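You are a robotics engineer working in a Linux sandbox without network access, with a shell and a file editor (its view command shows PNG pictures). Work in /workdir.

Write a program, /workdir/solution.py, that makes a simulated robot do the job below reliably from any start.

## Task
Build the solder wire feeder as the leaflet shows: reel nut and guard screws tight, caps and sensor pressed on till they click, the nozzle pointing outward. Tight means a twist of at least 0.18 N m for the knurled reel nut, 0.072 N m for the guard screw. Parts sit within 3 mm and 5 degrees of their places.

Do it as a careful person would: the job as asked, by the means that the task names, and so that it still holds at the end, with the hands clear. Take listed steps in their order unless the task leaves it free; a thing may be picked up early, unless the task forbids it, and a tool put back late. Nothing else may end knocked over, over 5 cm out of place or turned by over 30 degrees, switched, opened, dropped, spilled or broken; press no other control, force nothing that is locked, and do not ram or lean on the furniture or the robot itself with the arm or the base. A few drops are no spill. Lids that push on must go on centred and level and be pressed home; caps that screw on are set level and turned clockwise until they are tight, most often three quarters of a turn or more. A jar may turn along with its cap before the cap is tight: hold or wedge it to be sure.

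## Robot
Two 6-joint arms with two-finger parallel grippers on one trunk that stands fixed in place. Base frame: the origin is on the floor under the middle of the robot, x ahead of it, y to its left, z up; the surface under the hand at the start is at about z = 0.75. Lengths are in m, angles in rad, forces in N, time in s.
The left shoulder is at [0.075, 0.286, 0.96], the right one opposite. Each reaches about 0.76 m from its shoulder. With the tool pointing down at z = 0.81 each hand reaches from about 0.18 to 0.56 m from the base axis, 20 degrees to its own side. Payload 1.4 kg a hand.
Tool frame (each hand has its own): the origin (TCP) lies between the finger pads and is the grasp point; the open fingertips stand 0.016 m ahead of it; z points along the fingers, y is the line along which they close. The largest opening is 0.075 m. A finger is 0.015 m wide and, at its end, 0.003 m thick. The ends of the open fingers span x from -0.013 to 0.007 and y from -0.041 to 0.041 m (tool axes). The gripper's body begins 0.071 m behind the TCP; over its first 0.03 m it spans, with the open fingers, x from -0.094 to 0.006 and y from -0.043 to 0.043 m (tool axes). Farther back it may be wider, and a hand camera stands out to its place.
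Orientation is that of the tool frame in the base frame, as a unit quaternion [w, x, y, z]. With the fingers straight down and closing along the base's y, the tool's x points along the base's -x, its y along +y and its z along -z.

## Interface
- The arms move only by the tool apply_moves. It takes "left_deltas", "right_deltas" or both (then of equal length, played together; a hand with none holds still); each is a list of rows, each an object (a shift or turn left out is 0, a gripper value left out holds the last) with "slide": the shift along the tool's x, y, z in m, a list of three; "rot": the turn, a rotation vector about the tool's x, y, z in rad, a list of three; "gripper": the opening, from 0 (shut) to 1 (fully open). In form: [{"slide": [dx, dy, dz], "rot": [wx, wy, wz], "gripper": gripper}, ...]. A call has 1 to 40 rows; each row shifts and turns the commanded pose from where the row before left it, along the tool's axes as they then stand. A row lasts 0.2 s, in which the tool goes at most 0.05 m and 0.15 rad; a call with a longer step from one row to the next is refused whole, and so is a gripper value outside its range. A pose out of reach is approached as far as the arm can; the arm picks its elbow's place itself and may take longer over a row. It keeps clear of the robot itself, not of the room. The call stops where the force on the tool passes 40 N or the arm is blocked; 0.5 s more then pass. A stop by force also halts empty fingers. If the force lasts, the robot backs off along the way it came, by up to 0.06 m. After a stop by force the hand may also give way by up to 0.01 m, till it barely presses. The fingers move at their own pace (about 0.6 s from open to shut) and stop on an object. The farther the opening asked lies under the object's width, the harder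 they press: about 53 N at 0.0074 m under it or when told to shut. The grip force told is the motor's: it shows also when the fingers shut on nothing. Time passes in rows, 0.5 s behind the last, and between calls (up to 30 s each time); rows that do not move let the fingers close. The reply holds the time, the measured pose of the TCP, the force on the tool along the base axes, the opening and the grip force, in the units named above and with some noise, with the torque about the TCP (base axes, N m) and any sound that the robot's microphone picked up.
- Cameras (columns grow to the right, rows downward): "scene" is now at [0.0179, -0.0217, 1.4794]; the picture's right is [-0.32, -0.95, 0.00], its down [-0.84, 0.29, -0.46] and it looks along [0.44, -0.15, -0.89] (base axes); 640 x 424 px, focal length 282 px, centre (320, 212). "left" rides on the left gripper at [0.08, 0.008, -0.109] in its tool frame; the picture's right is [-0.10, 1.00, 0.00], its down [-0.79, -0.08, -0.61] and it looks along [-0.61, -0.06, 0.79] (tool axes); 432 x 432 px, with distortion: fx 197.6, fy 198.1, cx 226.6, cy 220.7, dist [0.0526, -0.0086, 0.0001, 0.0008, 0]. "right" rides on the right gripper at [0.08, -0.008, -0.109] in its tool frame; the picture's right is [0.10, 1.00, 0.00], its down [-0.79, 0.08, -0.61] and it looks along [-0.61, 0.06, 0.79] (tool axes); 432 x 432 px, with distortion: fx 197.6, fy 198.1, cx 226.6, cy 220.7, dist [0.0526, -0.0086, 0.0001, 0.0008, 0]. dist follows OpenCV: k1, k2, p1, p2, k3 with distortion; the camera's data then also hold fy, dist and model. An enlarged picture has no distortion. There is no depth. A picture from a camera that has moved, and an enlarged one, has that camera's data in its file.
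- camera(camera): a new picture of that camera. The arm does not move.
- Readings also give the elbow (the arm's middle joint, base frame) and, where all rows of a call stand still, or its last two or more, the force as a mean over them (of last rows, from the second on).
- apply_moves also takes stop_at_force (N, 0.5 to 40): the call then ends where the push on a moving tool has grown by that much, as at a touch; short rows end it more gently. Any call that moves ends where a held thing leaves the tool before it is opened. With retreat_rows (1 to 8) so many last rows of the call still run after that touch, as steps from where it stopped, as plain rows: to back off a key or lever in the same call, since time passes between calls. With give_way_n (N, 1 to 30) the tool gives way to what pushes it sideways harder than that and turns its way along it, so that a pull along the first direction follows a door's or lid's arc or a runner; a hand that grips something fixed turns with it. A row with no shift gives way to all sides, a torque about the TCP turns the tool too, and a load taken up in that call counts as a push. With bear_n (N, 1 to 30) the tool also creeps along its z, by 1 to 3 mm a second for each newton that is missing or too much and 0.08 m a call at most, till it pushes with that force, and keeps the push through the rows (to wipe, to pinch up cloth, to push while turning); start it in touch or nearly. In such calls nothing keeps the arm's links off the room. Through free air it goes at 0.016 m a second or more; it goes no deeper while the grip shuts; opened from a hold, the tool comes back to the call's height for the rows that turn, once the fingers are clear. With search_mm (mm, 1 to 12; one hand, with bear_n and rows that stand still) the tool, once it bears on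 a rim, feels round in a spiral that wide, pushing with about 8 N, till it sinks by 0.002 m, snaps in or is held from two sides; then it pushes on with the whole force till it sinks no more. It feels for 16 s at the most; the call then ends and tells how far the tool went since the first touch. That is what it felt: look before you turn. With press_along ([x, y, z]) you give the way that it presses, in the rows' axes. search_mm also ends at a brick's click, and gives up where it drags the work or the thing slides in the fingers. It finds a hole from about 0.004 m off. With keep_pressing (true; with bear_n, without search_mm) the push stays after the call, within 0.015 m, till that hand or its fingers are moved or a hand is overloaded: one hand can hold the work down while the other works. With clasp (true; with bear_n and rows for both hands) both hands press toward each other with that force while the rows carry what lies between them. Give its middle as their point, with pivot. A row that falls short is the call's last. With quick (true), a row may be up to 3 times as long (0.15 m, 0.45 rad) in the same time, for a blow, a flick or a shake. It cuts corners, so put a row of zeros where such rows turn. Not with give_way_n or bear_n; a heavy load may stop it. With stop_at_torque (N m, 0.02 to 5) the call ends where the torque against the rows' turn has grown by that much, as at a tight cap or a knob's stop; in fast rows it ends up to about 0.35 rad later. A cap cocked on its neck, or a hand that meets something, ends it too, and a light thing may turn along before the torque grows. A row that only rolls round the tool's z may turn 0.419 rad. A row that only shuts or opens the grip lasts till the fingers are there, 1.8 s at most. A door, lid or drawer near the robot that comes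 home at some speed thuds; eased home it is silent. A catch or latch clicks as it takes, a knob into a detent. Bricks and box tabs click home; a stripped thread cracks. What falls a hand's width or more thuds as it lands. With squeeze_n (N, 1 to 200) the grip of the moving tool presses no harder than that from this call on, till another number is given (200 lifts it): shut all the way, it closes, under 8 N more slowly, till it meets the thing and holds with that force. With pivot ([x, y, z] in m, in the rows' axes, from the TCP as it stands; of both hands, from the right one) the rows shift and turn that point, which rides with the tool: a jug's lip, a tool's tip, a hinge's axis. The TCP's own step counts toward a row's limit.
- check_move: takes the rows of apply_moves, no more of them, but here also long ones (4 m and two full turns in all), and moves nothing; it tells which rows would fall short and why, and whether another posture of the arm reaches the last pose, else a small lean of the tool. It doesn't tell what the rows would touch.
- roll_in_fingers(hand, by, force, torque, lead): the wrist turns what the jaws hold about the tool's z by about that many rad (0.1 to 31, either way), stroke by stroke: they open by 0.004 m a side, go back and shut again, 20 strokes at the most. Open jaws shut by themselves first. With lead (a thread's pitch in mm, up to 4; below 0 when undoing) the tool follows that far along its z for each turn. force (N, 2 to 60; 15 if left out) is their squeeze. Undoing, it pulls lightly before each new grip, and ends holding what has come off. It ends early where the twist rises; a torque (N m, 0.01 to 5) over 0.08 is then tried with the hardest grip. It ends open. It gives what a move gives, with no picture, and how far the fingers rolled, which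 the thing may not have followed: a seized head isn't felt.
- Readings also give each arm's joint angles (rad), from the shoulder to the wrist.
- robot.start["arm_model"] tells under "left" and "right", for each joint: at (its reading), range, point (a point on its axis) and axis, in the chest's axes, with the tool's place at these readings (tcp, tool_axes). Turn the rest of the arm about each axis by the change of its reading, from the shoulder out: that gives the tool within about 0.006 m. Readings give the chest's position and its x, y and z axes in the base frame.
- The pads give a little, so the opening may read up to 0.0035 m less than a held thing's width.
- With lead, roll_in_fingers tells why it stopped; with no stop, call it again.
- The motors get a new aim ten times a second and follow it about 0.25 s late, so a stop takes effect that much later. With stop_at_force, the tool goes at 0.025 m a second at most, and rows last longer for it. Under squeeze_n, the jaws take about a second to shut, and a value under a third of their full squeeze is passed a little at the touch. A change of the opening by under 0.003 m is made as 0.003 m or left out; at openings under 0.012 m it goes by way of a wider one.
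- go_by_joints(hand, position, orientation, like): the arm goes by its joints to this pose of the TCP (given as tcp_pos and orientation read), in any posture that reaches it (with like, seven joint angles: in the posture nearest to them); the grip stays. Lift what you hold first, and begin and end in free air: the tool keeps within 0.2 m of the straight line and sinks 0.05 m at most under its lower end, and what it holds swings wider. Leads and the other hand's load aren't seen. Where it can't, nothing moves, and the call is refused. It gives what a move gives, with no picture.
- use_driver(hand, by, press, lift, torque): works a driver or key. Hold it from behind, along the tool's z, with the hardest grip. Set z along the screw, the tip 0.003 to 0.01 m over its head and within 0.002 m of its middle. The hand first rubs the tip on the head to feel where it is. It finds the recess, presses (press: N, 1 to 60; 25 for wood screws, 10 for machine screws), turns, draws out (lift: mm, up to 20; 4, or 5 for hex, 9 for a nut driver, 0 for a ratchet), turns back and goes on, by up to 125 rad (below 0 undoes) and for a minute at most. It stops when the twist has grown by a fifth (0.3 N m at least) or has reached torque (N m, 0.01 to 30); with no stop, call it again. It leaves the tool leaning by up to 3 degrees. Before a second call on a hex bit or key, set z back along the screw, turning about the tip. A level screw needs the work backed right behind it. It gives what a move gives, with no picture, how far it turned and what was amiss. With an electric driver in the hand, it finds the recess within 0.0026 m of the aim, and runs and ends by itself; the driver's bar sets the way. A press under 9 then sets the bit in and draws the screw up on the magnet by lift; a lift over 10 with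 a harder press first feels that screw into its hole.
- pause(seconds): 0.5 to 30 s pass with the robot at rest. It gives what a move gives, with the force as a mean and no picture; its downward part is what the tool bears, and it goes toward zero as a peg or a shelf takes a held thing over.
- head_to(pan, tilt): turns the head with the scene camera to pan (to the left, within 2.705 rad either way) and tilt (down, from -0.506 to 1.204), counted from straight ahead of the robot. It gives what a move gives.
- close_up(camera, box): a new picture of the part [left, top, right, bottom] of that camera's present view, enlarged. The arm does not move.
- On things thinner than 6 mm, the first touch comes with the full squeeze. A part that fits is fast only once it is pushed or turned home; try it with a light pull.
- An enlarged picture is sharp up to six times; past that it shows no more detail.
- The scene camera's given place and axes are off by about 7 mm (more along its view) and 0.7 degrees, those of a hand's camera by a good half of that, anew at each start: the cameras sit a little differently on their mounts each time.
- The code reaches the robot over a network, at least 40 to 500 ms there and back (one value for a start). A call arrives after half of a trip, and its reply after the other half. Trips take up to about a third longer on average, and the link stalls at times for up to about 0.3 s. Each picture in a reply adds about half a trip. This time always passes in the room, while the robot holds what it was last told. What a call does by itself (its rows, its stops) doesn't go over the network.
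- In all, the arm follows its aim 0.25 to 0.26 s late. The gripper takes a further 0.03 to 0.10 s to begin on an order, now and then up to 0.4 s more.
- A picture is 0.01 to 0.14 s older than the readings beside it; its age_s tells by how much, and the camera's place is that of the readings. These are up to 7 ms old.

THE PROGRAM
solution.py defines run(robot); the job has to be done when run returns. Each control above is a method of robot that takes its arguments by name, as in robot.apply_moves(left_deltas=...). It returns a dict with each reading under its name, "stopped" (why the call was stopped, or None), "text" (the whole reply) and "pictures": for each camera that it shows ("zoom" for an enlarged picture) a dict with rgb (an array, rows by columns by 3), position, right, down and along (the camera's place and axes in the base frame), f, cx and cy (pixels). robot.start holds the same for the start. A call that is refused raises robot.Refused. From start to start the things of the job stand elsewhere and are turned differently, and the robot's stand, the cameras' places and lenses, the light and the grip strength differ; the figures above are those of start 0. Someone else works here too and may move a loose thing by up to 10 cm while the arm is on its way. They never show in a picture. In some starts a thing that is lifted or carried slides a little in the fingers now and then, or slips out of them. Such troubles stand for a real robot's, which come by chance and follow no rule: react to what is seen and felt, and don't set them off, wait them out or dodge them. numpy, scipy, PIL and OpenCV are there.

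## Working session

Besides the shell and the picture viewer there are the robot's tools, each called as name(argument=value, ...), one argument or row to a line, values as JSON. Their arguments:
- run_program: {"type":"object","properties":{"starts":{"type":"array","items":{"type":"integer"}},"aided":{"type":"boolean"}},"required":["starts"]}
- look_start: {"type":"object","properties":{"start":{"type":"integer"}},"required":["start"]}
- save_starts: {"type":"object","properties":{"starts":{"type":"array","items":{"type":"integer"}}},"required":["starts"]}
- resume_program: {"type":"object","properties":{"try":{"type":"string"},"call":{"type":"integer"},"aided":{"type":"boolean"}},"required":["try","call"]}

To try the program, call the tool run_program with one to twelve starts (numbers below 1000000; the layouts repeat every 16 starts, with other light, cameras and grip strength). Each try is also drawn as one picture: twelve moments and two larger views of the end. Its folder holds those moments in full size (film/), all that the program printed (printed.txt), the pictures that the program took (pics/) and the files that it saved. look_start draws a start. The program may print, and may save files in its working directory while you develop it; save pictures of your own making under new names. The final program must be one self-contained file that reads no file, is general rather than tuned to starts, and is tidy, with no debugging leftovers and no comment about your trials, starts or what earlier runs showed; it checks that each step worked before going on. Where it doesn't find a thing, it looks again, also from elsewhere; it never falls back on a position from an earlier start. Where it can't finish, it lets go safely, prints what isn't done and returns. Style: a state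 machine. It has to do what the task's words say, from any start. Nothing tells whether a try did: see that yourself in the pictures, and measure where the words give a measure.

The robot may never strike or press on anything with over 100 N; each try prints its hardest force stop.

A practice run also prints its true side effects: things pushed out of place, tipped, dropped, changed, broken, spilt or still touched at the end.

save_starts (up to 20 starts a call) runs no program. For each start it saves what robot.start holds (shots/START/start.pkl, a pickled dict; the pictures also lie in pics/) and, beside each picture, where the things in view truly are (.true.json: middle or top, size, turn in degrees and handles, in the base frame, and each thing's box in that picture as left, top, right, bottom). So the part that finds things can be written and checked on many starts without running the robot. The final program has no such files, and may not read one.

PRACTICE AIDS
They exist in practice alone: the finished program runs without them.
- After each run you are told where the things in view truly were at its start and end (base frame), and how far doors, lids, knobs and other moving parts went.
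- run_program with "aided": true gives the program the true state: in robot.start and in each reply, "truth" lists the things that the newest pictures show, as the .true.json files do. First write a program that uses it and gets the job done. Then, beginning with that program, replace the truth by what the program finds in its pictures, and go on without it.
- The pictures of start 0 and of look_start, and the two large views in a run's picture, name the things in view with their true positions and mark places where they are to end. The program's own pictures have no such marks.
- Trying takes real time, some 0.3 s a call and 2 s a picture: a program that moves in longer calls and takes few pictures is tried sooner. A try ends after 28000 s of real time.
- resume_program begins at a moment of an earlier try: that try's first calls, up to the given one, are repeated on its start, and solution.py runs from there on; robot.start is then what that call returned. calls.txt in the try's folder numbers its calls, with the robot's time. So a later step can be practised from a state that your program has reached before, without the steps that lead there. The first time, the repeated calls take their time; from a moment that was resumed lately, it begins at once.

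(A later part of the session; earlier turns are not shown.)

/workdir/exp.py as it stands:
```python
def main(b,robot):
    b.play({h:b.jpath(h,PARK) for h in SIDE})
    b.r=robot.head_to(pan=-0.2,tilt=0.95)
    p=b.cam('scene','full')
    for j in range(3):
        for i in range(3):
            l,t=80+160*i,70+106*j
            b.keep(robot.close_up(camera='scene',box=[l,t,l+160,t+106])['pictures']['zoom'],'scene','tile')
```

```bash
cd /workdir && ls src && wc -l src/*.py && cat build.py
```

```text
a_geom.py
b_shape.py
base0.py
c_view.py
d_models.py
e_find.py
f_arm.py
g_room.py
h_plan.py
i_cell.py
j_job.py
    94 src/a_geom.py
   104 src/b_shape.py
    99 src/base0.py
   213 src/c_view.py
   187 src/d_models.py
   165 src/e_find.py
   277 src/f_arm.py
   144 src/g_room.py
   235 src/h_plan.py
   168 src/i_cell.py
   380 src/j_job.py
  2066 total
import sys,glob,pickle,base64
# build.py            final program
# build.py dev [exp.py] [RUNDIR CALL STATE]
src=''.join(open(f).read().rstrip('\n')+'\n\n\n' for f in sorted(glob.glob('/workdir/src/[a-z]_*.py'))).rstrip('\n')+'\n'
a=sys.argv[1:]
if a:
    src+=open('/workdir/dev_tail.py').read(); a=a[1:]
    if a and a[0].endswith('.py'): src+=open(a[0]).read(); a=a[1:]
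    if a:
        S=pickle.load(open(glob.glob(f'/workdir/runs/{a[0]}*/states.pkl')[0],'rb')); k=[k for k in S if k[0]==int(a[1]) and (len(a)<3 or k[1]==a[2])][0]
        src+='RESUME=%r\n'%base64.b64encode(S[k]).decode(); print('resume',k)
open('/workdir/solution.py','w').write(src); compile(src,'s','exec'); print(len(src.split('\n')),'lines')
```

```bash
cd /workdir && cat src/a_geom.py src/b_shape.py src/c_view.py src/d_models.py
```

```text
from collections import Counter
from copy import copy
from functools import cached_property, lru_cache, partial
from itertools import product

import cv2
import numpy as np
from numpy import cos, degrees, pi, radians, sin
from numpy.linalg import inv, norm
from scipy.spatial import ConvexHull
from scipy.spatial.transform import Rotation

MM = 0.001
UP = np.array([0.0, 0.0, 1.0])


# ---------------------------------------------------------------- poses

def rot(vector):
    return cv2.Rodrigues(np.asarray(vector, float))[0]


def rotvec(matrix):
    return Rotation.from_matrix(matrix[:3, :3]).as_rotvec()


def pose(turn=None, place=(0, 0, 0)):
    out = np.eye(4)
    out[:3, 3] = place
    if turn is not None:
        out[:3, :3] = turn
    return out


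def shift(x=0.0, y=0.0, z=0.0):
    return pose(None, (x, y, z))


def about(axis, angle):
    """A turn about axis 0, 1 or 2; an array of angles gives a stack of poses."""
    out = np.zeros(np.shape(angle) + (4, 4)) + np.eye(4)
    i, j = (axis + 1) % 3, (axis + 2) % 3
    out[..., i, i] = out[..., j, j] = cos(angle)
    out[..., j, i], out[..., i, j] = sin(angle), -sin(angle)
    return out


rx, ry, rz = (partial(about, axis) for axis in range(3))


def apply(frame, points):
    """Points carried by a pose, or by each of a stack of poses."""
    points = np.asarray(points, frame.dtype)
    place = frame[..., :3, 3] if points.ndim == 1 or frame.ndim == 2 else frame[..., None, :3, 3]
    return points @ frame[..., :3, :3].swapaxes(-1, -2) + place


def turned(frame, turn, point):
    """A pose turned about a point."""
    return shift(*point) @ turn @ shift(*-np.asarray(point)) @ frame


def unit(vector):
    return vector / (norm(vector, axis=-1, keepdims=True) + 1e-12)


def wrap(angle, period=2 * pi):
    return (angle + period / 2) % period - period / 2


def heading(vector):
    return np.arctan2(vector[..., 1], vector[..., 0])


def angle_between(a, b):
    return np.arccos(np.clip(unit(a) @ unit(b), -1, 1))


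def turn_onto(a, b):
    """The least rotation that takes direction a to direction b."""
    axis = np.cross(a, b)
    return rot((unit(axis) if axis.any() else unit(np.cross(a, (1, 0, 0)))) * angle_between(a, b))


def blend(a, b, share):
    turn = a[:3, :3] @ rot(share * rotvec(a[:3, :3].T @ b[:3, :3]))
    return pose(turn, a[:3, 3] + share * (b[:3, 3] - a[:3, 3]))


def gap(a, b):
    """Distance and angle between two poses."""
    return norm(a[:3, 3] - b[:3, 3]), norm(rotvec(a[:3, :3].T @ b[:3, :3]))


# ---------------------------------------------------------------- shapes

def circle(diameter, z, at=(0, 0), sides=36):
    a = np.arange(sides) * 2 * pi / sides
    return np.c_[at[0] + diameter / 2 * cos(a), at[1] + diameter / 2 * sin(a), z + 0 * a]


def rectangle(length, width, z, at=(0, 0), corner=0.0):
    points = []
    for k, (sx, sy) in enumerate(((1, 1), (-1, 1), (-1, -1), (1, -1))):
        for a in (k + np.linspace(0, 1, 4 if corner > 1.5 else 2 if corner else 1)) * pi / 2:
            points.append((at[0] + sx * (length / 2 - corner) + corner * cos(a),
                           at[1] + sy * (width / 2 - corner) + corner * sin(a), z))
    return np.array(points)


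def cylinder(diameter, low, high, at=(0, 0), bevel=0.0, sides=36):
    rings = [(diameter - 2 * bevel, low), (diameter, low + bevel),
             (diameter, high - bevel), (diameter - 2 * bevel, high)]
    return np.vstack([circle(d, z, at, sides) for d, z in rings])


def block(length, width, low, high, at=(0, 0), bevel=0.0, corner=0.0):
    rings = [(bevel, low), (0, low + bevel), (0, high - bevel), (bevel, high)]
    return np.vstack([rectangle(length - 2 * b, width - 2 * b, z, at, max(corner - b, 0))
                      for b, z in rings])


class Shape:
    """Convex solids and anticlockwise lines on their faces, given in mm, kept as points along edges.

    The first few solids may be bevelled boxes, whose edges show faintly between two faces as well."""

    def __init__(self, solids, marks=(), hidden=(), spacing=1.0, boxes=0):
        self.planes, self.corners, samples = [], [], []
        for owner, points in enumerate(list(solids) + list(hidden)):
            hull = ConvexHull(np.unique(np.round(points, 4), axis=0) * MM)
            self.planes.append(np.unique(np.round(hull.equations, 6), axis=0))
            self.corners.append(hull.points[hull.vertices])
            if owner >= len(solids):
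                continue
            for face, others in enumerate(hull.neighbors):
                for k, other in enumerate(others):
                    one, two = hull.equations[[face, other], :3]
                    if other > face and one @ two < 0.9999:
                        ends = hull.points[np.delete(hull.simplices[face], k)]
                        for inner in (False, True)[:1 + (owner < boxes)]:
                            samples += self.along(*ends, one, two, owner, spacing, inner)
        for line in marks:
            following = np.roll(line, -1, axis=0)
            face = unit(np.cross(line, following).sum(0))
            for a, b in zip(line * MM, following * MM):
                samples += self.along(a, b, face, face, -1, spacing, True)
        (self.point, self.tangent, self.face, self.other_face,
         self.owner, self.length, self.inner) = map(np.array, zip(*samples))
        self.cloud = np.vstack(self.corners)
        self.low, self.high = self.cloud.min(0), self.cloud.max(0)
        self.radius = norm(self.high - self.low) / 2
        self.middle = (self.low + self.high) / 2

    @staticmethod
    def along(a, b, face, other_face, owner, spacing, inner):
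        count = max(1, round(norm(b - a) / (spacing * MM)))
        length = norm(b - a) / count * (0.2 if inner and owner >= 0 else 1)
        return [(a + (b - a) * (k + 0.5) / count, unit(b - a), face, other_face, owner, length, inner)
                for k in range(count)]

    def keep(self, chosen):
        for name in ("point", "tangent", "face", "other_face", "owner", "length", "inner"):
            setattr(self, name, getattr(self, name)[chosen])

    def carrying(self, things):
        """This shape with others, placed in its frame, that hide its edges."""
        whole = copy(self)
        whole.planes = self.planes + [planes @ inv(place) - (0, 0, 0, 0.7 * MM)
                                      for shape, place in things for planes in shape.planes]
        whole.corners = self.corners + [apply(place, solid) for shape, place in things for solid in shape.corners]
        return whole

    def hides(self, eye, points, margin=0.0, owner=None):
        """Which points lie behind this shape as seen from the eye, all in the shape's frame."""
        hidden = np.zeros(len(points), bool)
        ray = eye - points
        if not (norm(np.cross(unit(ray), self.middle - points), axis=1) < self.radius + 2 * margin).any():
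            return hidden
        for k, planes in enumerate(self.planes):
            start = points @ planes[:, :3].T + planes[:, 3] - margin
            rate = ray @ planes[:, :3].T
            cross = -start / np.where(abs(rate) < 1e-12, 1e-12, rate)
            enter = np.where(rate < 0, cross, 0).max(1).clip(0.004)
            leave = np.where(rate >= 0, cross, 1).min(1)
            hidden |= (enter < leave) & (True if owner is None else owner != k)
        return hidden

    def edges(self, eye):
        """Indices of the points on outlines and marks that the eye sees."""
        ray = unit(eye - self.point)
        one, two = (ray * self.face).sum(1), (ray * self.other_face).sum(1)
        index = np.flatnonzero(np.where(self.inner, np.minimum(one, two) > 0.15, one * two < 0))
        return index[~self.hides(eye, self.point[index], owner=self.owner[index])]

    def juts_into(self, points):
        """Whether any solid but the first comes within 0.8 mm of one of these points."""
        return any(((points @ p[:, :3].T + p[:, 3]).max(1) < 0.8 * MM).any() for p in self.planes[1:])
# ---------------------------------------------------------------- pictures

def disc(radius):
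    return cv2.getStructuringElement(cv2.MORPH_ELLIPSE, (2 * radius + 1,) * 2)


def grown(mask, pixels):
    change = cv2.dilate if pixels > 0 else cv2.erode
    return change(np.uint8(mask), disc(abs(round(pixels)))) > 0


def blobs(mask, least):
    """The outlines of the patches of at least that many pixels, largest first."""
    outlines = cv2.findContours(np.uint8(mask), cv2.RETR_LIST, cv2.CHAIN_APPROX_NONE)[0]
    outer = [line[:, 0] for line in outlines if -cv2.contourArea(line, True) >= least]
    return sorted(outer, key=cv2.contourArea, reverse=True)


class View:
    """An undistorted picture and the pose of its camera."""

    def __init__(self, picture, camera):
        self.rgb, self.camera = np.float32(picture["rgb"]), camera
        self.f, self.centre = picture["f"], np.array([picture["cx"], picture["cy"]]) - 0.5
        self.size = np.array(self.rgb.shape[1::-1])

    @property
    def eye(self):
        return self.camera[:3, 3]

    def pixel(self, points):
        seen = apply(inv(self.camera), points)
        return seen[..., :2] / seen[..., 2:].clip(1e-3) * self.f + self.centre

    def ray(self, pixels):
        flat = (np.asarray(pixels, float) - self.centre) / self.f
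        return np.concatenate([flat, np.ones_like(flat[..., :1])], -1) @ self.camera[:3, :3].T

    def on_level(self, pixels, z):
        ray = self.ray(pixels)
        return self.eye + ray * (z - self.eye[2]) / ray[..., 2:].clip(None, -1e-3)

    def holds(self, pixels, border=0):
        return ((pixels > border) & (pixels < self.size - 1 - border)).all(-1)

    def scale(self, point):
        """Pixels to the metre at that point."""
        return self.f / max(apply(inv(self.camera), point)[2], 0.02)

    def cover(self, clouds, grow=0):
        """The pixels covered by the convex hull of each cloud of points."""
        out = np.zeros(self.rgb.shape[:2], np.uint8)
        for cloud in clouds:
            cloud = cloud[apply(inv(self.camera), cloud)[:, 2] > 0.01]
            if len(cloud) > 2:
                cv2.fillConvexPoly(out, cv2.convexHull(np.int32(self.pixel(cloud).clip(-2e4, 2e4) * 8)), 1, shift=3)
        return grown(out, grow)

    def mask(self, things, grow=0):
        return self.cover([apply(frame, solid) for shape, frame, *_ in things for solid in shape.corners], grow)

    @cached_property
    def tone(self):
        return cv2.GaussianBlur(np.sqrt(self.rgb + 6) * 16, (0, 0), 0.9)

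    @cached_property
    def directions(self):
        """Per pixel, the doubled angle of the edge there, as a vector no longer than 1."""
        gx, gy = (cv2.Sobel(self.tone, cv2.CV_32F, *d) / 8 for d in ((1, 0), (0, 1)))
        xx, yy, xy = (gx * gx).sum(2), (gy * gy).sum(2), (gx * gy).sum(2)
        return np.dstack([xx - yy, 2 * xy]) / (xx + yy + 25)[..., None]

    @cached_property
    def tints(self):
        """Per pixel, the logs of green over red, of green over blue and of the brightness."""
        red, green, blue = cv2.split(np.log(cv2.GaussianBlur(self.rgb, (0, 0), 1.0) + 8))
        return np.dstack([green - red, green - blue, (red + green + blue) / 3])

    @cached_property
    def green(self):
        """Which pixels show the bare green bench top."""
        over_red, over_blue = self.tints[..., 0], self.tints[..., 1]
        likely = (over_blue > -0.08) & (over_blue < 0.5)
        sample = over_red[likely & (over_red > 0.25)]
        return likely & (over_red > 0.6 * (np.median(sample) if sample.size else 0.45))

    def from_above(self, low, high, level, step):
        """This picture as a camera at the same place would take it looking straight down on a patch of a level."""
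        x, y = np.meshgrid(np.arange(low[0], high[0], step), np.arange(high[1], low[1], -step))
        source = self.rgb if step * self.scale((x.mean(), y.mean(), level)) < 2 else cv2.blur(self.rgb, (3, 3))
        rgb = cv2.remap(source, np.float32(self.pixel(np.dstack([x, y, 0 * x + level]))), None, cv2.INTER_LINEAR)
        lens = dict(f=(self.eye[2] - level) / step, cx=(self.eye[0] - low[0]) / step + 0.5,
                    cy=(high[1] - self.eye[1]) / step + 0.5)
        return View(dict(lens, rgb=rgb), shift(*self.eye) @ rx(pi))

    def cut(self, low, high):
        """The part of this view between two corners, in pixels."""
        low, high = np.int32(low).clip(0, self.size - 2), np.int32(high).clip(2, self.size)
        part = copy(self)
        for name in ("rgb", "tone", "directions", "tints", "green"):
            setattr(part, name, getattr(self, name)[low[1]:high[1], low[0]:high[0]])
        part.centre, part.size = self.centre - low, high - low
        return part

    def outline(self, shape, frame, others=(), most=700):
        """Visible edge points of a shape: in its own frame, in pixels, with their normals and lengths."""
        index = shape.edges(apply(inv(frame), self.eye))
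        points = apply(frame, shape.point[index])
        keep = self.holds(self.pixel(points), 3)
        for other, where, margin in others:
            back = inv(where)
            keep[keep] = ~other.hides(apply(back, self.eye), apply(back, points[keep]), margin)
        index, points = index[keep], points[keep]
        step = len(index) // most + 1
        index, points = index[::step], points[::step]
        pixels = self.pixel(points)
        way = self.pixel(points + shape.tangent[index] @ frame[:3, :3].T * 1e-4) - pixels
        length = norm(way, axis=1) * 1e4 * shape.length[index] * step
        return shape.point[index], pixels, unit(way)[:, ::-1] * (1, -1), length

    def nearest_edges(self, pixels, normals, reach):
        """Offset along each normal to the likeliest edge, and that edge's strength from 0 to 1."""
        half = int(2.5 * reach) + 3
        steps = np.arange(-half, half + 1)
        line = pixels[:, None] + steps[:, None] * normals[:, None]
        profile = 0
        for aside in (-1.2, 0, 1.2):
            at = np.float32(line + aside * (normals[:, None, ::-1] * (1, -1)))
            profile += cv2.remap(self.tone, at, None, cv2.INTER_LINEAR, borderMode=cv2.BORDER_REPLICATE) / 3
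        slope = norm(profile[:, 2:] - profile[:, :-2], axis=2) / 2
        before, middle, after = slope[:, :-2], slope[:, 1:-1], slope[:, 2:]
        strength = middle ** 2 / (middle ** 2 + 25) * (middle >= before) * (middle > after)
        offset = steps[2:-2] + (before - after) / (2 * (before - 2 * middle + after)).clip(None, -1e-6)
        offset = np.where(strength > 0, offset, steps[2:-2])
        best = (strength * middle ** 0.5 * np.exp(-0.5 * (offset / reach) ** 2)).argmax(1)
        rows = np.arange(len(pixels))
        return offset[rows, best], strength[rows, best]


def slide_match(view, shape, frame, others, span):
    """Shift a shape across the line of sight, by up to span, to where its edges fit best."""
    _, pixels, normals, length = view.outline(shape, frame, others)
    if len(pixels) < 8:
        return frame, 0.0
    middle = apply(frame, shape.middle)
    scale = view.scale(middle)
    radius = int(min(span * scale, 260)) + 2
    low = pixels.min(0).astype(int) - 1
    high = np.minimum(pixels.max(0).astype(int) + 3, view.size)
    stencil = np.zeros((high[1] - low[1], high[0] - low[0], 2), np.float32)
    doubled = np.c_[normals[:, 0] ** 2 - normals[:, 1] ** 2, 2 * normals[:, 0] * normals[:, 1]]
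    column, row = np.int32(pixels - low + 0.5).T
    np.add.at(stencil, (row, column), doubled * length[:, None] / length.sum())
    flow = cv2.warpAffine(view.directions, np.c_[np.eye(2), radius - low], (high - low + 2 * radius).tolist(),
                          flags=cv2.INTER_NEAREST)
    score = cv2.matchTemplate(flow, stencil, cv2.TM_CCORR)
    steps = np.arange(-radius, radius + 1)
    score = cv2.GaussianBlur(score, (0, 0), 1.2) * (1 - 0.25 * (steps ** 2 + steps[:, None] ** 2) / radius ** 2)
    _, best, _, place = cv2.minMaxLoc(score)
    move = view.camera[:3, :2] @ (np.array(place) - radius) / scale
    return shift(*move) @ frame, best


class Fit:
    """A shape's pose, fitted to the edges in one or more views.

    leeway is the doubt about the expected pose: along and about the given axes."""

    def __init__(self, views, shape, start, leeway, others=(), expected=None, axes=np.eye(3), reach=7.0):
        expected = start if expected is None else expected
        prior = np.diag(1 / np.square(leeway))
        self.pose, self.quality, self.length = start, 0.0, 0.0
        self.doubt = inv(prior)
        grain = np.clip(0.2 * MM * views[0].scale(apply(start, shape.middle)), 1, 1.6)
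        for width in np.r_[np.geomspace(reach, 1.6 * grain, 6), np.array([1.4, 1.2, 1.2]) * grain]:
            middle = apply(self.pose, shape.middle)
            slopes, offsets, strengths, lengths = [], [], [], []
            for view in views:
                points, pixels, normals, length = view.outline(shape, self.pose, others)
                if len(points) < 4:
                    continue
                offset, strength = view.nearest_edges(pixels, normals, width)
                points = apply(self.pose, points)
                depth = apply(inv(view.camera), points)[:, 2:]
                pull = np.c_[normals * view.f, -((pixels - view.centre) * normals).sum(1)] / depth
                pull = pull @ view.camera[:3, :3].T
                slopes.append(np.c_[pull @ axes, np.cross(points - middle, pull) @ axes])
                offsets.append(offset)
                strengths.append(strength)
                lengths.append(length)
            if not slopes:
                return
            slope, offset, strength, length = map(np.concatenate, (slopes, offsets, strengths, lengths))
            drift = np.r_[(middle - apply(expected, shape.middle)) @ axes,
                          rotvec(self.pose[:3, :3] @ expected[:3, :3].T) @ axes]
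            step = np.zeros(6)
            for _ in range(4):
                miss = (offset - slope @ step) / (0.6 * width)
                weight = strength * length / 12 / (1 + miss ** 2) ** 2 / (0.5 * width) ** 2
                normal = slope.T @ (slope * weight[:, None]) + prior
                step = np.linalg.solve(normal, slope.T @ (weight * offset) - prior @ drift)
            self.pose = pose(rot(axes @ step[3:]), middle + axes @ step[:3]) @ shift(*-middle) @ self.pose
        self.doubt = inv(normal)
        self.length = length.sum()
        matched = abs(offset - slope @ step) < 1.5 * grain
        self.quality = (length * np.minimum(2 * strength, 1) * matched).sum() / self.length

    @property
    def merit(self):
        return self.quality * np.sqrt(self.length)



# ---------------------------------------------------------------- the kit (mm)

DECK = 46
SPINDLE, CONNECTOR, INLET_POCKET, NOZZLE_POCKET = (-76, 0), (-24, 0), (10, 0), (84, 0)
ROUND_SHAFT, HEX_SHAFT = (46, -12.3), (46, 12.3)
POSTS = (46, -36), (46, 36)


def chassis_shape():
    solids = [np.vstack([rectangle(230, 96, DECK - 0.8, corner=5), rectangle(228.4, 94.4, DECK, corner=4.2)]),
              cylinder(28, DECK, DECK + 2, SPINDLE), cylinder(16, DECK, DECK + 54.5, SPINDLE, 1),
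              cylinder(8, DECK + 52.5, DECK + 66, SPINDLE, 1), block(7.7, 13.6, DECK, DECK + 8, CONNECTOR, 0.8)]
    marks = [rectangle(16.2, 24.2, DECK, at) for at in (INLET_POCKET, NOZZLE_POCKET)]
    marks.append(circle(6, DECK + 66.01, SPINDLE))
    for shaft, post in zip((ROUND_SHAFT, HEX_SHAFT), POSTS):
        solids += [cylinder(14, DECK, DECK + 4, shaft), cylinder(7, DECK, DECK + 23.5, shaft, 1),
                   np.vstack([circle(10, DECK, post), cylinder(10, DECK, DECK + 32.5, post, 1)])]
        marks += [circle(5.3, DECK + 32.5, post), circle(5, DECK + 23.5, shaft)]
    return Shape(solids, marks, [block(226, 92, 0, DECK - 2)], spacing=1.5)


def finger_shape(side):
    """One finger in the tool frame, with the jaws shut."""
    seam = [(-30.1, 0.7, -10.8), (4.8, 0.7, -10.8), (5.2, 2, -10.8), (5.2, 7.7, -10.8), (-26.1, 5.7, -10.8)]
    tip = [(4.8, -0.1, 16), (-5.5, -0.1, 16), (5.1, 1.3, 16.7), (5.1, 2.9, 16.7), (-5.5, 2.9, 16.1), (-18.5, 0.3, 4.2)]
    root = [(-52.7, 1.6, -40), (4.8, 1.6, -40), (5.2, 2.9, -40), (5.2, 19.8, -40), (-48.7, 13.8, -40)]
    return [np.array(seam + end) * (1, side, 1) + (2.2, 0, 0) for end in (tip, root)]


@lru_cache(64)
def jaws_shape(width):
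    """The fingers at an opening in mm; their bases and the gripper's body only hide things."""
    bases = [np.vstack([rectangle(72, 18, -40, (-28, side * (width / 2 + 11))),
                        rectangle(72, 38, -56, (-28, side * (width / 2 + 19))),
                        rectangle(72, 60, -71, (-28, side * (width / 2 + 5)))]) for side in (1, -1)]
    shape = Shape([solid + (0, side * width / 2, 0) for side in (1, -1) for solid in finger_shape(side)],
                  hidden=bases + [block(102, 90, -110, -60, (-43, 0))], spacing=0.7)
    shape.keep((abs(shape.point[:, 2] + 10.8 * MM) > 1e-6) & (shape.point[:, 2] > -34 * MM))
    return shape


def ring_shape(diameter, height, bevel, *rims):
    marks = [circle(rim, height) for rim in rims] + [circle(rim, 0)[::-1] for rim in rims]
    return Shape([cylinder(diameter, 0, height, bevel=bevel)], marks)


def along_x(points, z):
    """Points given about the z axis, laid along a level axis at that height."""
    return apply(shift(0, 0, z) @ ry(pi / 2), points)


CHASSIS = chassis_shape()
DECK_PLATE = Shape([block(230, 96, DECK - 1, DECK)], spacing=3)
TOOL_STAND = Shape([block(70, 191, 0, 71, (0, -42)), block(42, 42, 117, 226, (0, 0), 4, 6),
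                    cylinder(29, 95, 197, (0, -83), 5, 16), block(33, 83, 0, 20, (-100, -7), 1.5),
                    block(22, 111, 0, 2, (-100, -7))], spacing=2.5)


def upright(frame):
    return frame[2, 2] > 0.9


ROUND = 24
X, Y = np.eye(3)[:2]


class Kind:
    """A kind of part, upright on its origin.

    colour: typical log ratios of green to red, green to blue and brightness, against the bench's.
    folds: in how many turned places it looks and works the same.
    holds: the line along which the fingers close (None for any diameter), the width there and the place that
    comes 5 mm behind the fingertips; the best first.
    rests: which of its axes may point up when it lies about, the usual one first.
    tilt_cost: how much it matters that the hand is upright when it is fitted."""

    def __init__(self, name, shape, colour, folds, holds, rests=(UP, X), tilt_cost=2.0):
        self.name, self.shape, self.colour, self.folds = name, shape, np.array(colour), folds
        self.holds = [(axis, width * MM, np.array(place) * MM) for axis, width, place in holds]
        self.ups, self.tilt_cost = [unit(np.array(up, float)) for up in rests], tilt_cost
        self.rests = [self.resting(up) for up in self.ups]

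    def yaws(self, frame):
        """The turns to try when looking for it in that rest."""
        return radians(np.arange(0, 360 / self.folds - 4 if upright(frame) else 360, 6 if self.shape.radius > 0.05 else 12))

    def mismatch(self, colour):
        """How far a colour is from this kind's; about 1 is usual."""
        spread = (0.09, 0.09, 0.3) + 0.2 * abs(self.colour - (-0.47, -0.11, 0)) * (1, 1, 0)
        return norm((colour - self.colour) / spread)

    def resting(self, up):
        """Its pose when it lies over the origin with that axis up."""
        frame = pose(turn_onto(up, UP)) @ shift(*-self.shape.middle)
        return shift(0, 0, -apply(frame, self.shape.cloud)[:, 2].min()) @ frame

    def nearest_turn(self, frame, other):
        """Of the poses that look the same as this one, that nearest to the other."""
        turn = frame[:3, :3].T @ other[:3, :3]
        spin = np.arctan2(turn[1, 0] - turn[0, 1], turn[0, 0] + turn[1, 1]) * (abs(frame[2, 2]) > 0.9)
        return frame @ rz(spin if self.folds == ROUND else spin - wrap(spin, 2 * pi / self.folds))

    def closings(self, up):
        """The holds, with their ranks, whose fingers close level when it lies in that rest."""
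        diameters = apply(rz(radians(np.arange(0, 180, 15))), X) if abs(up[2]) > 0.9 else [unit(np.cross(up, UP))]
        return [(rank, line, width, place) for rank, (axis, width, place) in enumerate(self.holds)
                for line in (diameters if axis is None else [axis]) if abs(line @ up) < 0.25]

    def steadiness(self, up, axis):
        """How far it can lean about a level axis in that rest and still fall back."""
        rest = self.resting(up)
        cloud = apply(rest, self.shape.cloud)
        foot = cloud[cloud[:, 2] < 0.3 * MM] @ np.cross(axis, UP)
        return np.arctan2(np.ptp(foot) / 2, apply(rest, self.shape.middle)[2])

    def rests_from(self, up):
        """The known rest nearest to that one, and those that it may be turned into on the way to upright."""
        now = max(self.ups, key=lambda other: other @ up)
        return [now] + [other for other in self.ups if other[2] > now[2] + 0.1]


def ring(name, shape, colour, depth, folds=ROUND, **more):
    diameter = (shape.high - shape.low)[0] / MM
    return Kind(name, shape, colour, folds, [(None, diameter, (0, 0, depth))], **more)


DISC = ring("brake disc", ring_shape(40, 8, 0.4, 18), (-0.83, 0.21, -0.13), 6.8)
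COLLAR = ring("collar", ring_shape(32, 10, 0.6, 18), (-0.78, -0.78, 0), 7.2)
NUT = ring("reel nut", ring_shape(28, 15, 0.7, 10.2, 27.2), (-0.48, -0.15, -0.85), 9)
PINCH_ROLLER = ring("pinch roller", ring_shape(24, 12, 0.8, 9, 14.7), (-1.2, -0.05, -0.24), 7.5)
DRIVE_ROLLER = ring("drive roller", Shape([cylinder(24, 0, 12, bevel=0.3)], [
    circle(11.8, 12, sides=6), circle(23.35, 12), circle(11.8, 0, sides=6)[::-1]]), (-0.63, 0.75, 0), 7.5, 6)
REEL = ring("reel", Shape([cylinder(56, 34, 36, bevel=0.3), cylinder(56, 0, 2, bevel=0.3), cylinder(47.5, 2, 34)],
                          [circle(18.2, 36), circle(18.2, 0)[::-1]]), (-0.48, -0.09, 0.7), 33)
CAP = ring("roller cap", Shape([np.vstack([circle(12.4, 0), circle(13, 0.3), circle(13, 8.8), circle(10.6, 10)])],
                               [circle(10.6, 10), circle(8.5, 0)[::-1]], spacing=0.7),
           (-0.47, -0.11, 0.58), 7.5, rests=(UP, X, -UP))
INLET = Kind("inlet guide", Shape([block(14, 22, 0, 28, bevel=0.7, corner=0.7)], boxes=1), (-0.68, 1.25, 0), 2,
             [(X, 14, (0, 0, 19)), (Y, 22, (0, 0, 19)), (UP, 28, (0, 0, 14))], (UP, X, Y, -UP))
NOZZLE = Kind("nozzle", Shape([block(14, 22, 0, 28, bevel=0.7, corner=0.7),
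                               along_x(np.vstack([circle(5, 10, sides=16), circle(2.4, 30, sides=16)]), 19.5)],
                              hidden=[along_x(cylinder(9, 7, 10, sides=6), 19.5)], boxes=1), (-0.44, -0.12, -0.62), 1,
              [(Y, 22, (0, 0, 19)), (UP, 28, (0, 0, 14)), (X, 14, (0, 0, 29.5)), (X, 14, (0, 0, 6))],
              (UP, (-0.62, 0, 0.78), X, Y, -Y, (-0.3, 0, -0.95), -UP))
SENSOR = Kind("sensor", Shape([block(16, 28, 0, 12, bevel=0.7, corner=0.7)] +
                              [block(16, 10, 12, 22, (0, y), 1.1, 1.1) for y in (9, -9)],
                              [circle(3.1, 22.2, (0, y)) for y in (9, -9)], boxes=3), (-0.46, -0.14, 0.23), 2,
              [(X, 16, (0, 0, 11)), (Y, 28, (0, 0, 11)), (UP, 22, (0, 0, 11))], (X, UP, Y, -UP))
GUARD = Kind("guard", Shape([block(46, 92, 0, 8, bevel=0.3, corner=4.7)],
                            [rectangle(28, 44.4, 8), rectangle(28, 44.4, 0)[::-1]] +
                            [circle(5.4, 8, (0, y)) for y in (36, -36)] +
                            [circle(11, 0, (0, y))[::-1] for y in (36, -36)]), (-1.0, 0.72, 0.04), 2,
             [(X, 46, (0, 0, 7)), (Y, 23.8, (0, 34.1, 7)), (Y, 23.8, (0, -34.1, 7))], (UP, X, -UP))
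SCREW = Kind("guard screw", Shape([np.vstack([circle(d, z, sides=16) for d, z in ((9.1, 12), (9.1, 14.9), (7.4, 16))]),
                                   np.vstack([circle(3.3, 0), circle(4.9, 0.9), circle(4.9, 12)])],
                                  [circle(7.4, 16), circle(5.9, 16)], spacing=0.5), (-0.36, -0.09, 0.06), ROUND,
             [(None, 9, (0, 0, 13.6)), (UP, 16.5, (0, 0, 8))], [(1, 0, 0.2), -UP], tilt_cost=1.0)


class Step:
    """A part's place on the chassis. Heights are those of its foot, in mm over the deck.

    It meets the chassis at entry, is let go at release and ends at seat: by itself, pressed till it clicks, or turned
    down a thread of that pitch to that torque with the fingertips just over floor."""

    def __init__(self, kind, at, entry, seat, clicks=False, release=None, floor=0, pitch=0.0, torque=0.0, squeeze=0):
        self.kind, self.at, self.clicks, self.torque, self.squeeze = kind, at, clicks, torque, squeeze
        self.entry, self.seat, self.floor, self.pitch = entry * MM, seat * MM, floor * MM, pitch * MM
        self.release = self.seat if release is None else release * MM
        self.rise = (66 * MM if at == SPINDLE else self.entry) - self.release + 0.012

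    def place(self, chassis, height):
        return chassis @ shift(*np.multiply((*self.at, DECK), MM)) @ shift(z=height)

    def goals(self, chassis):
        return self.place(chassis, self.release) @ rz(np.arange(self.kind.folds) * 2 * pi / self.kind.folds)


SCREWS = [Step(SCREW, post, 38, 26, release=34, floor=38, pitch=0.8, torque=0.12, squeeze=25) for post in POSTS]
REEL_NUT = Step(NUT, SPINDLE, 66, 56, release=62, floor=65, pitch=1.25, torque=0.3, squeeze=15)
# The leaflet's order. A threaded part comes up twice: to be set on and to be tightened.
STEPS = [Step(PINCH_ROLLER, ROUND_SHAFT, 23.5, 4), Step(DRIVE_ROLLER, HEX_SHAFT, 23.5, 4),
         Step(CAP, ROUND_SHAFT, 23.5, 16.5, clicks=True), Step(CAP, HEX_SHAFT, 23.5, 16.5, clicks=True),
         Step(SENSOR, CONNECTOR, 8, 0, clicks=True), Step(INLET, INLET_POCKET, 0, -8),
         Step(NOZZLE, NOZZLE_POCKET, 0, -8), Step(GUARD, (46, 0), 32.5, 30), *SCREWS, *SCREWS,
         Step(DISC, SPINDLE, 54.5, 2), Step(REEL, SPINDLE, 54.5, 10), Step(COLLAR, SPINDLE, 54.5, 46),
         REEL_NUT, REEL_NUT]
```

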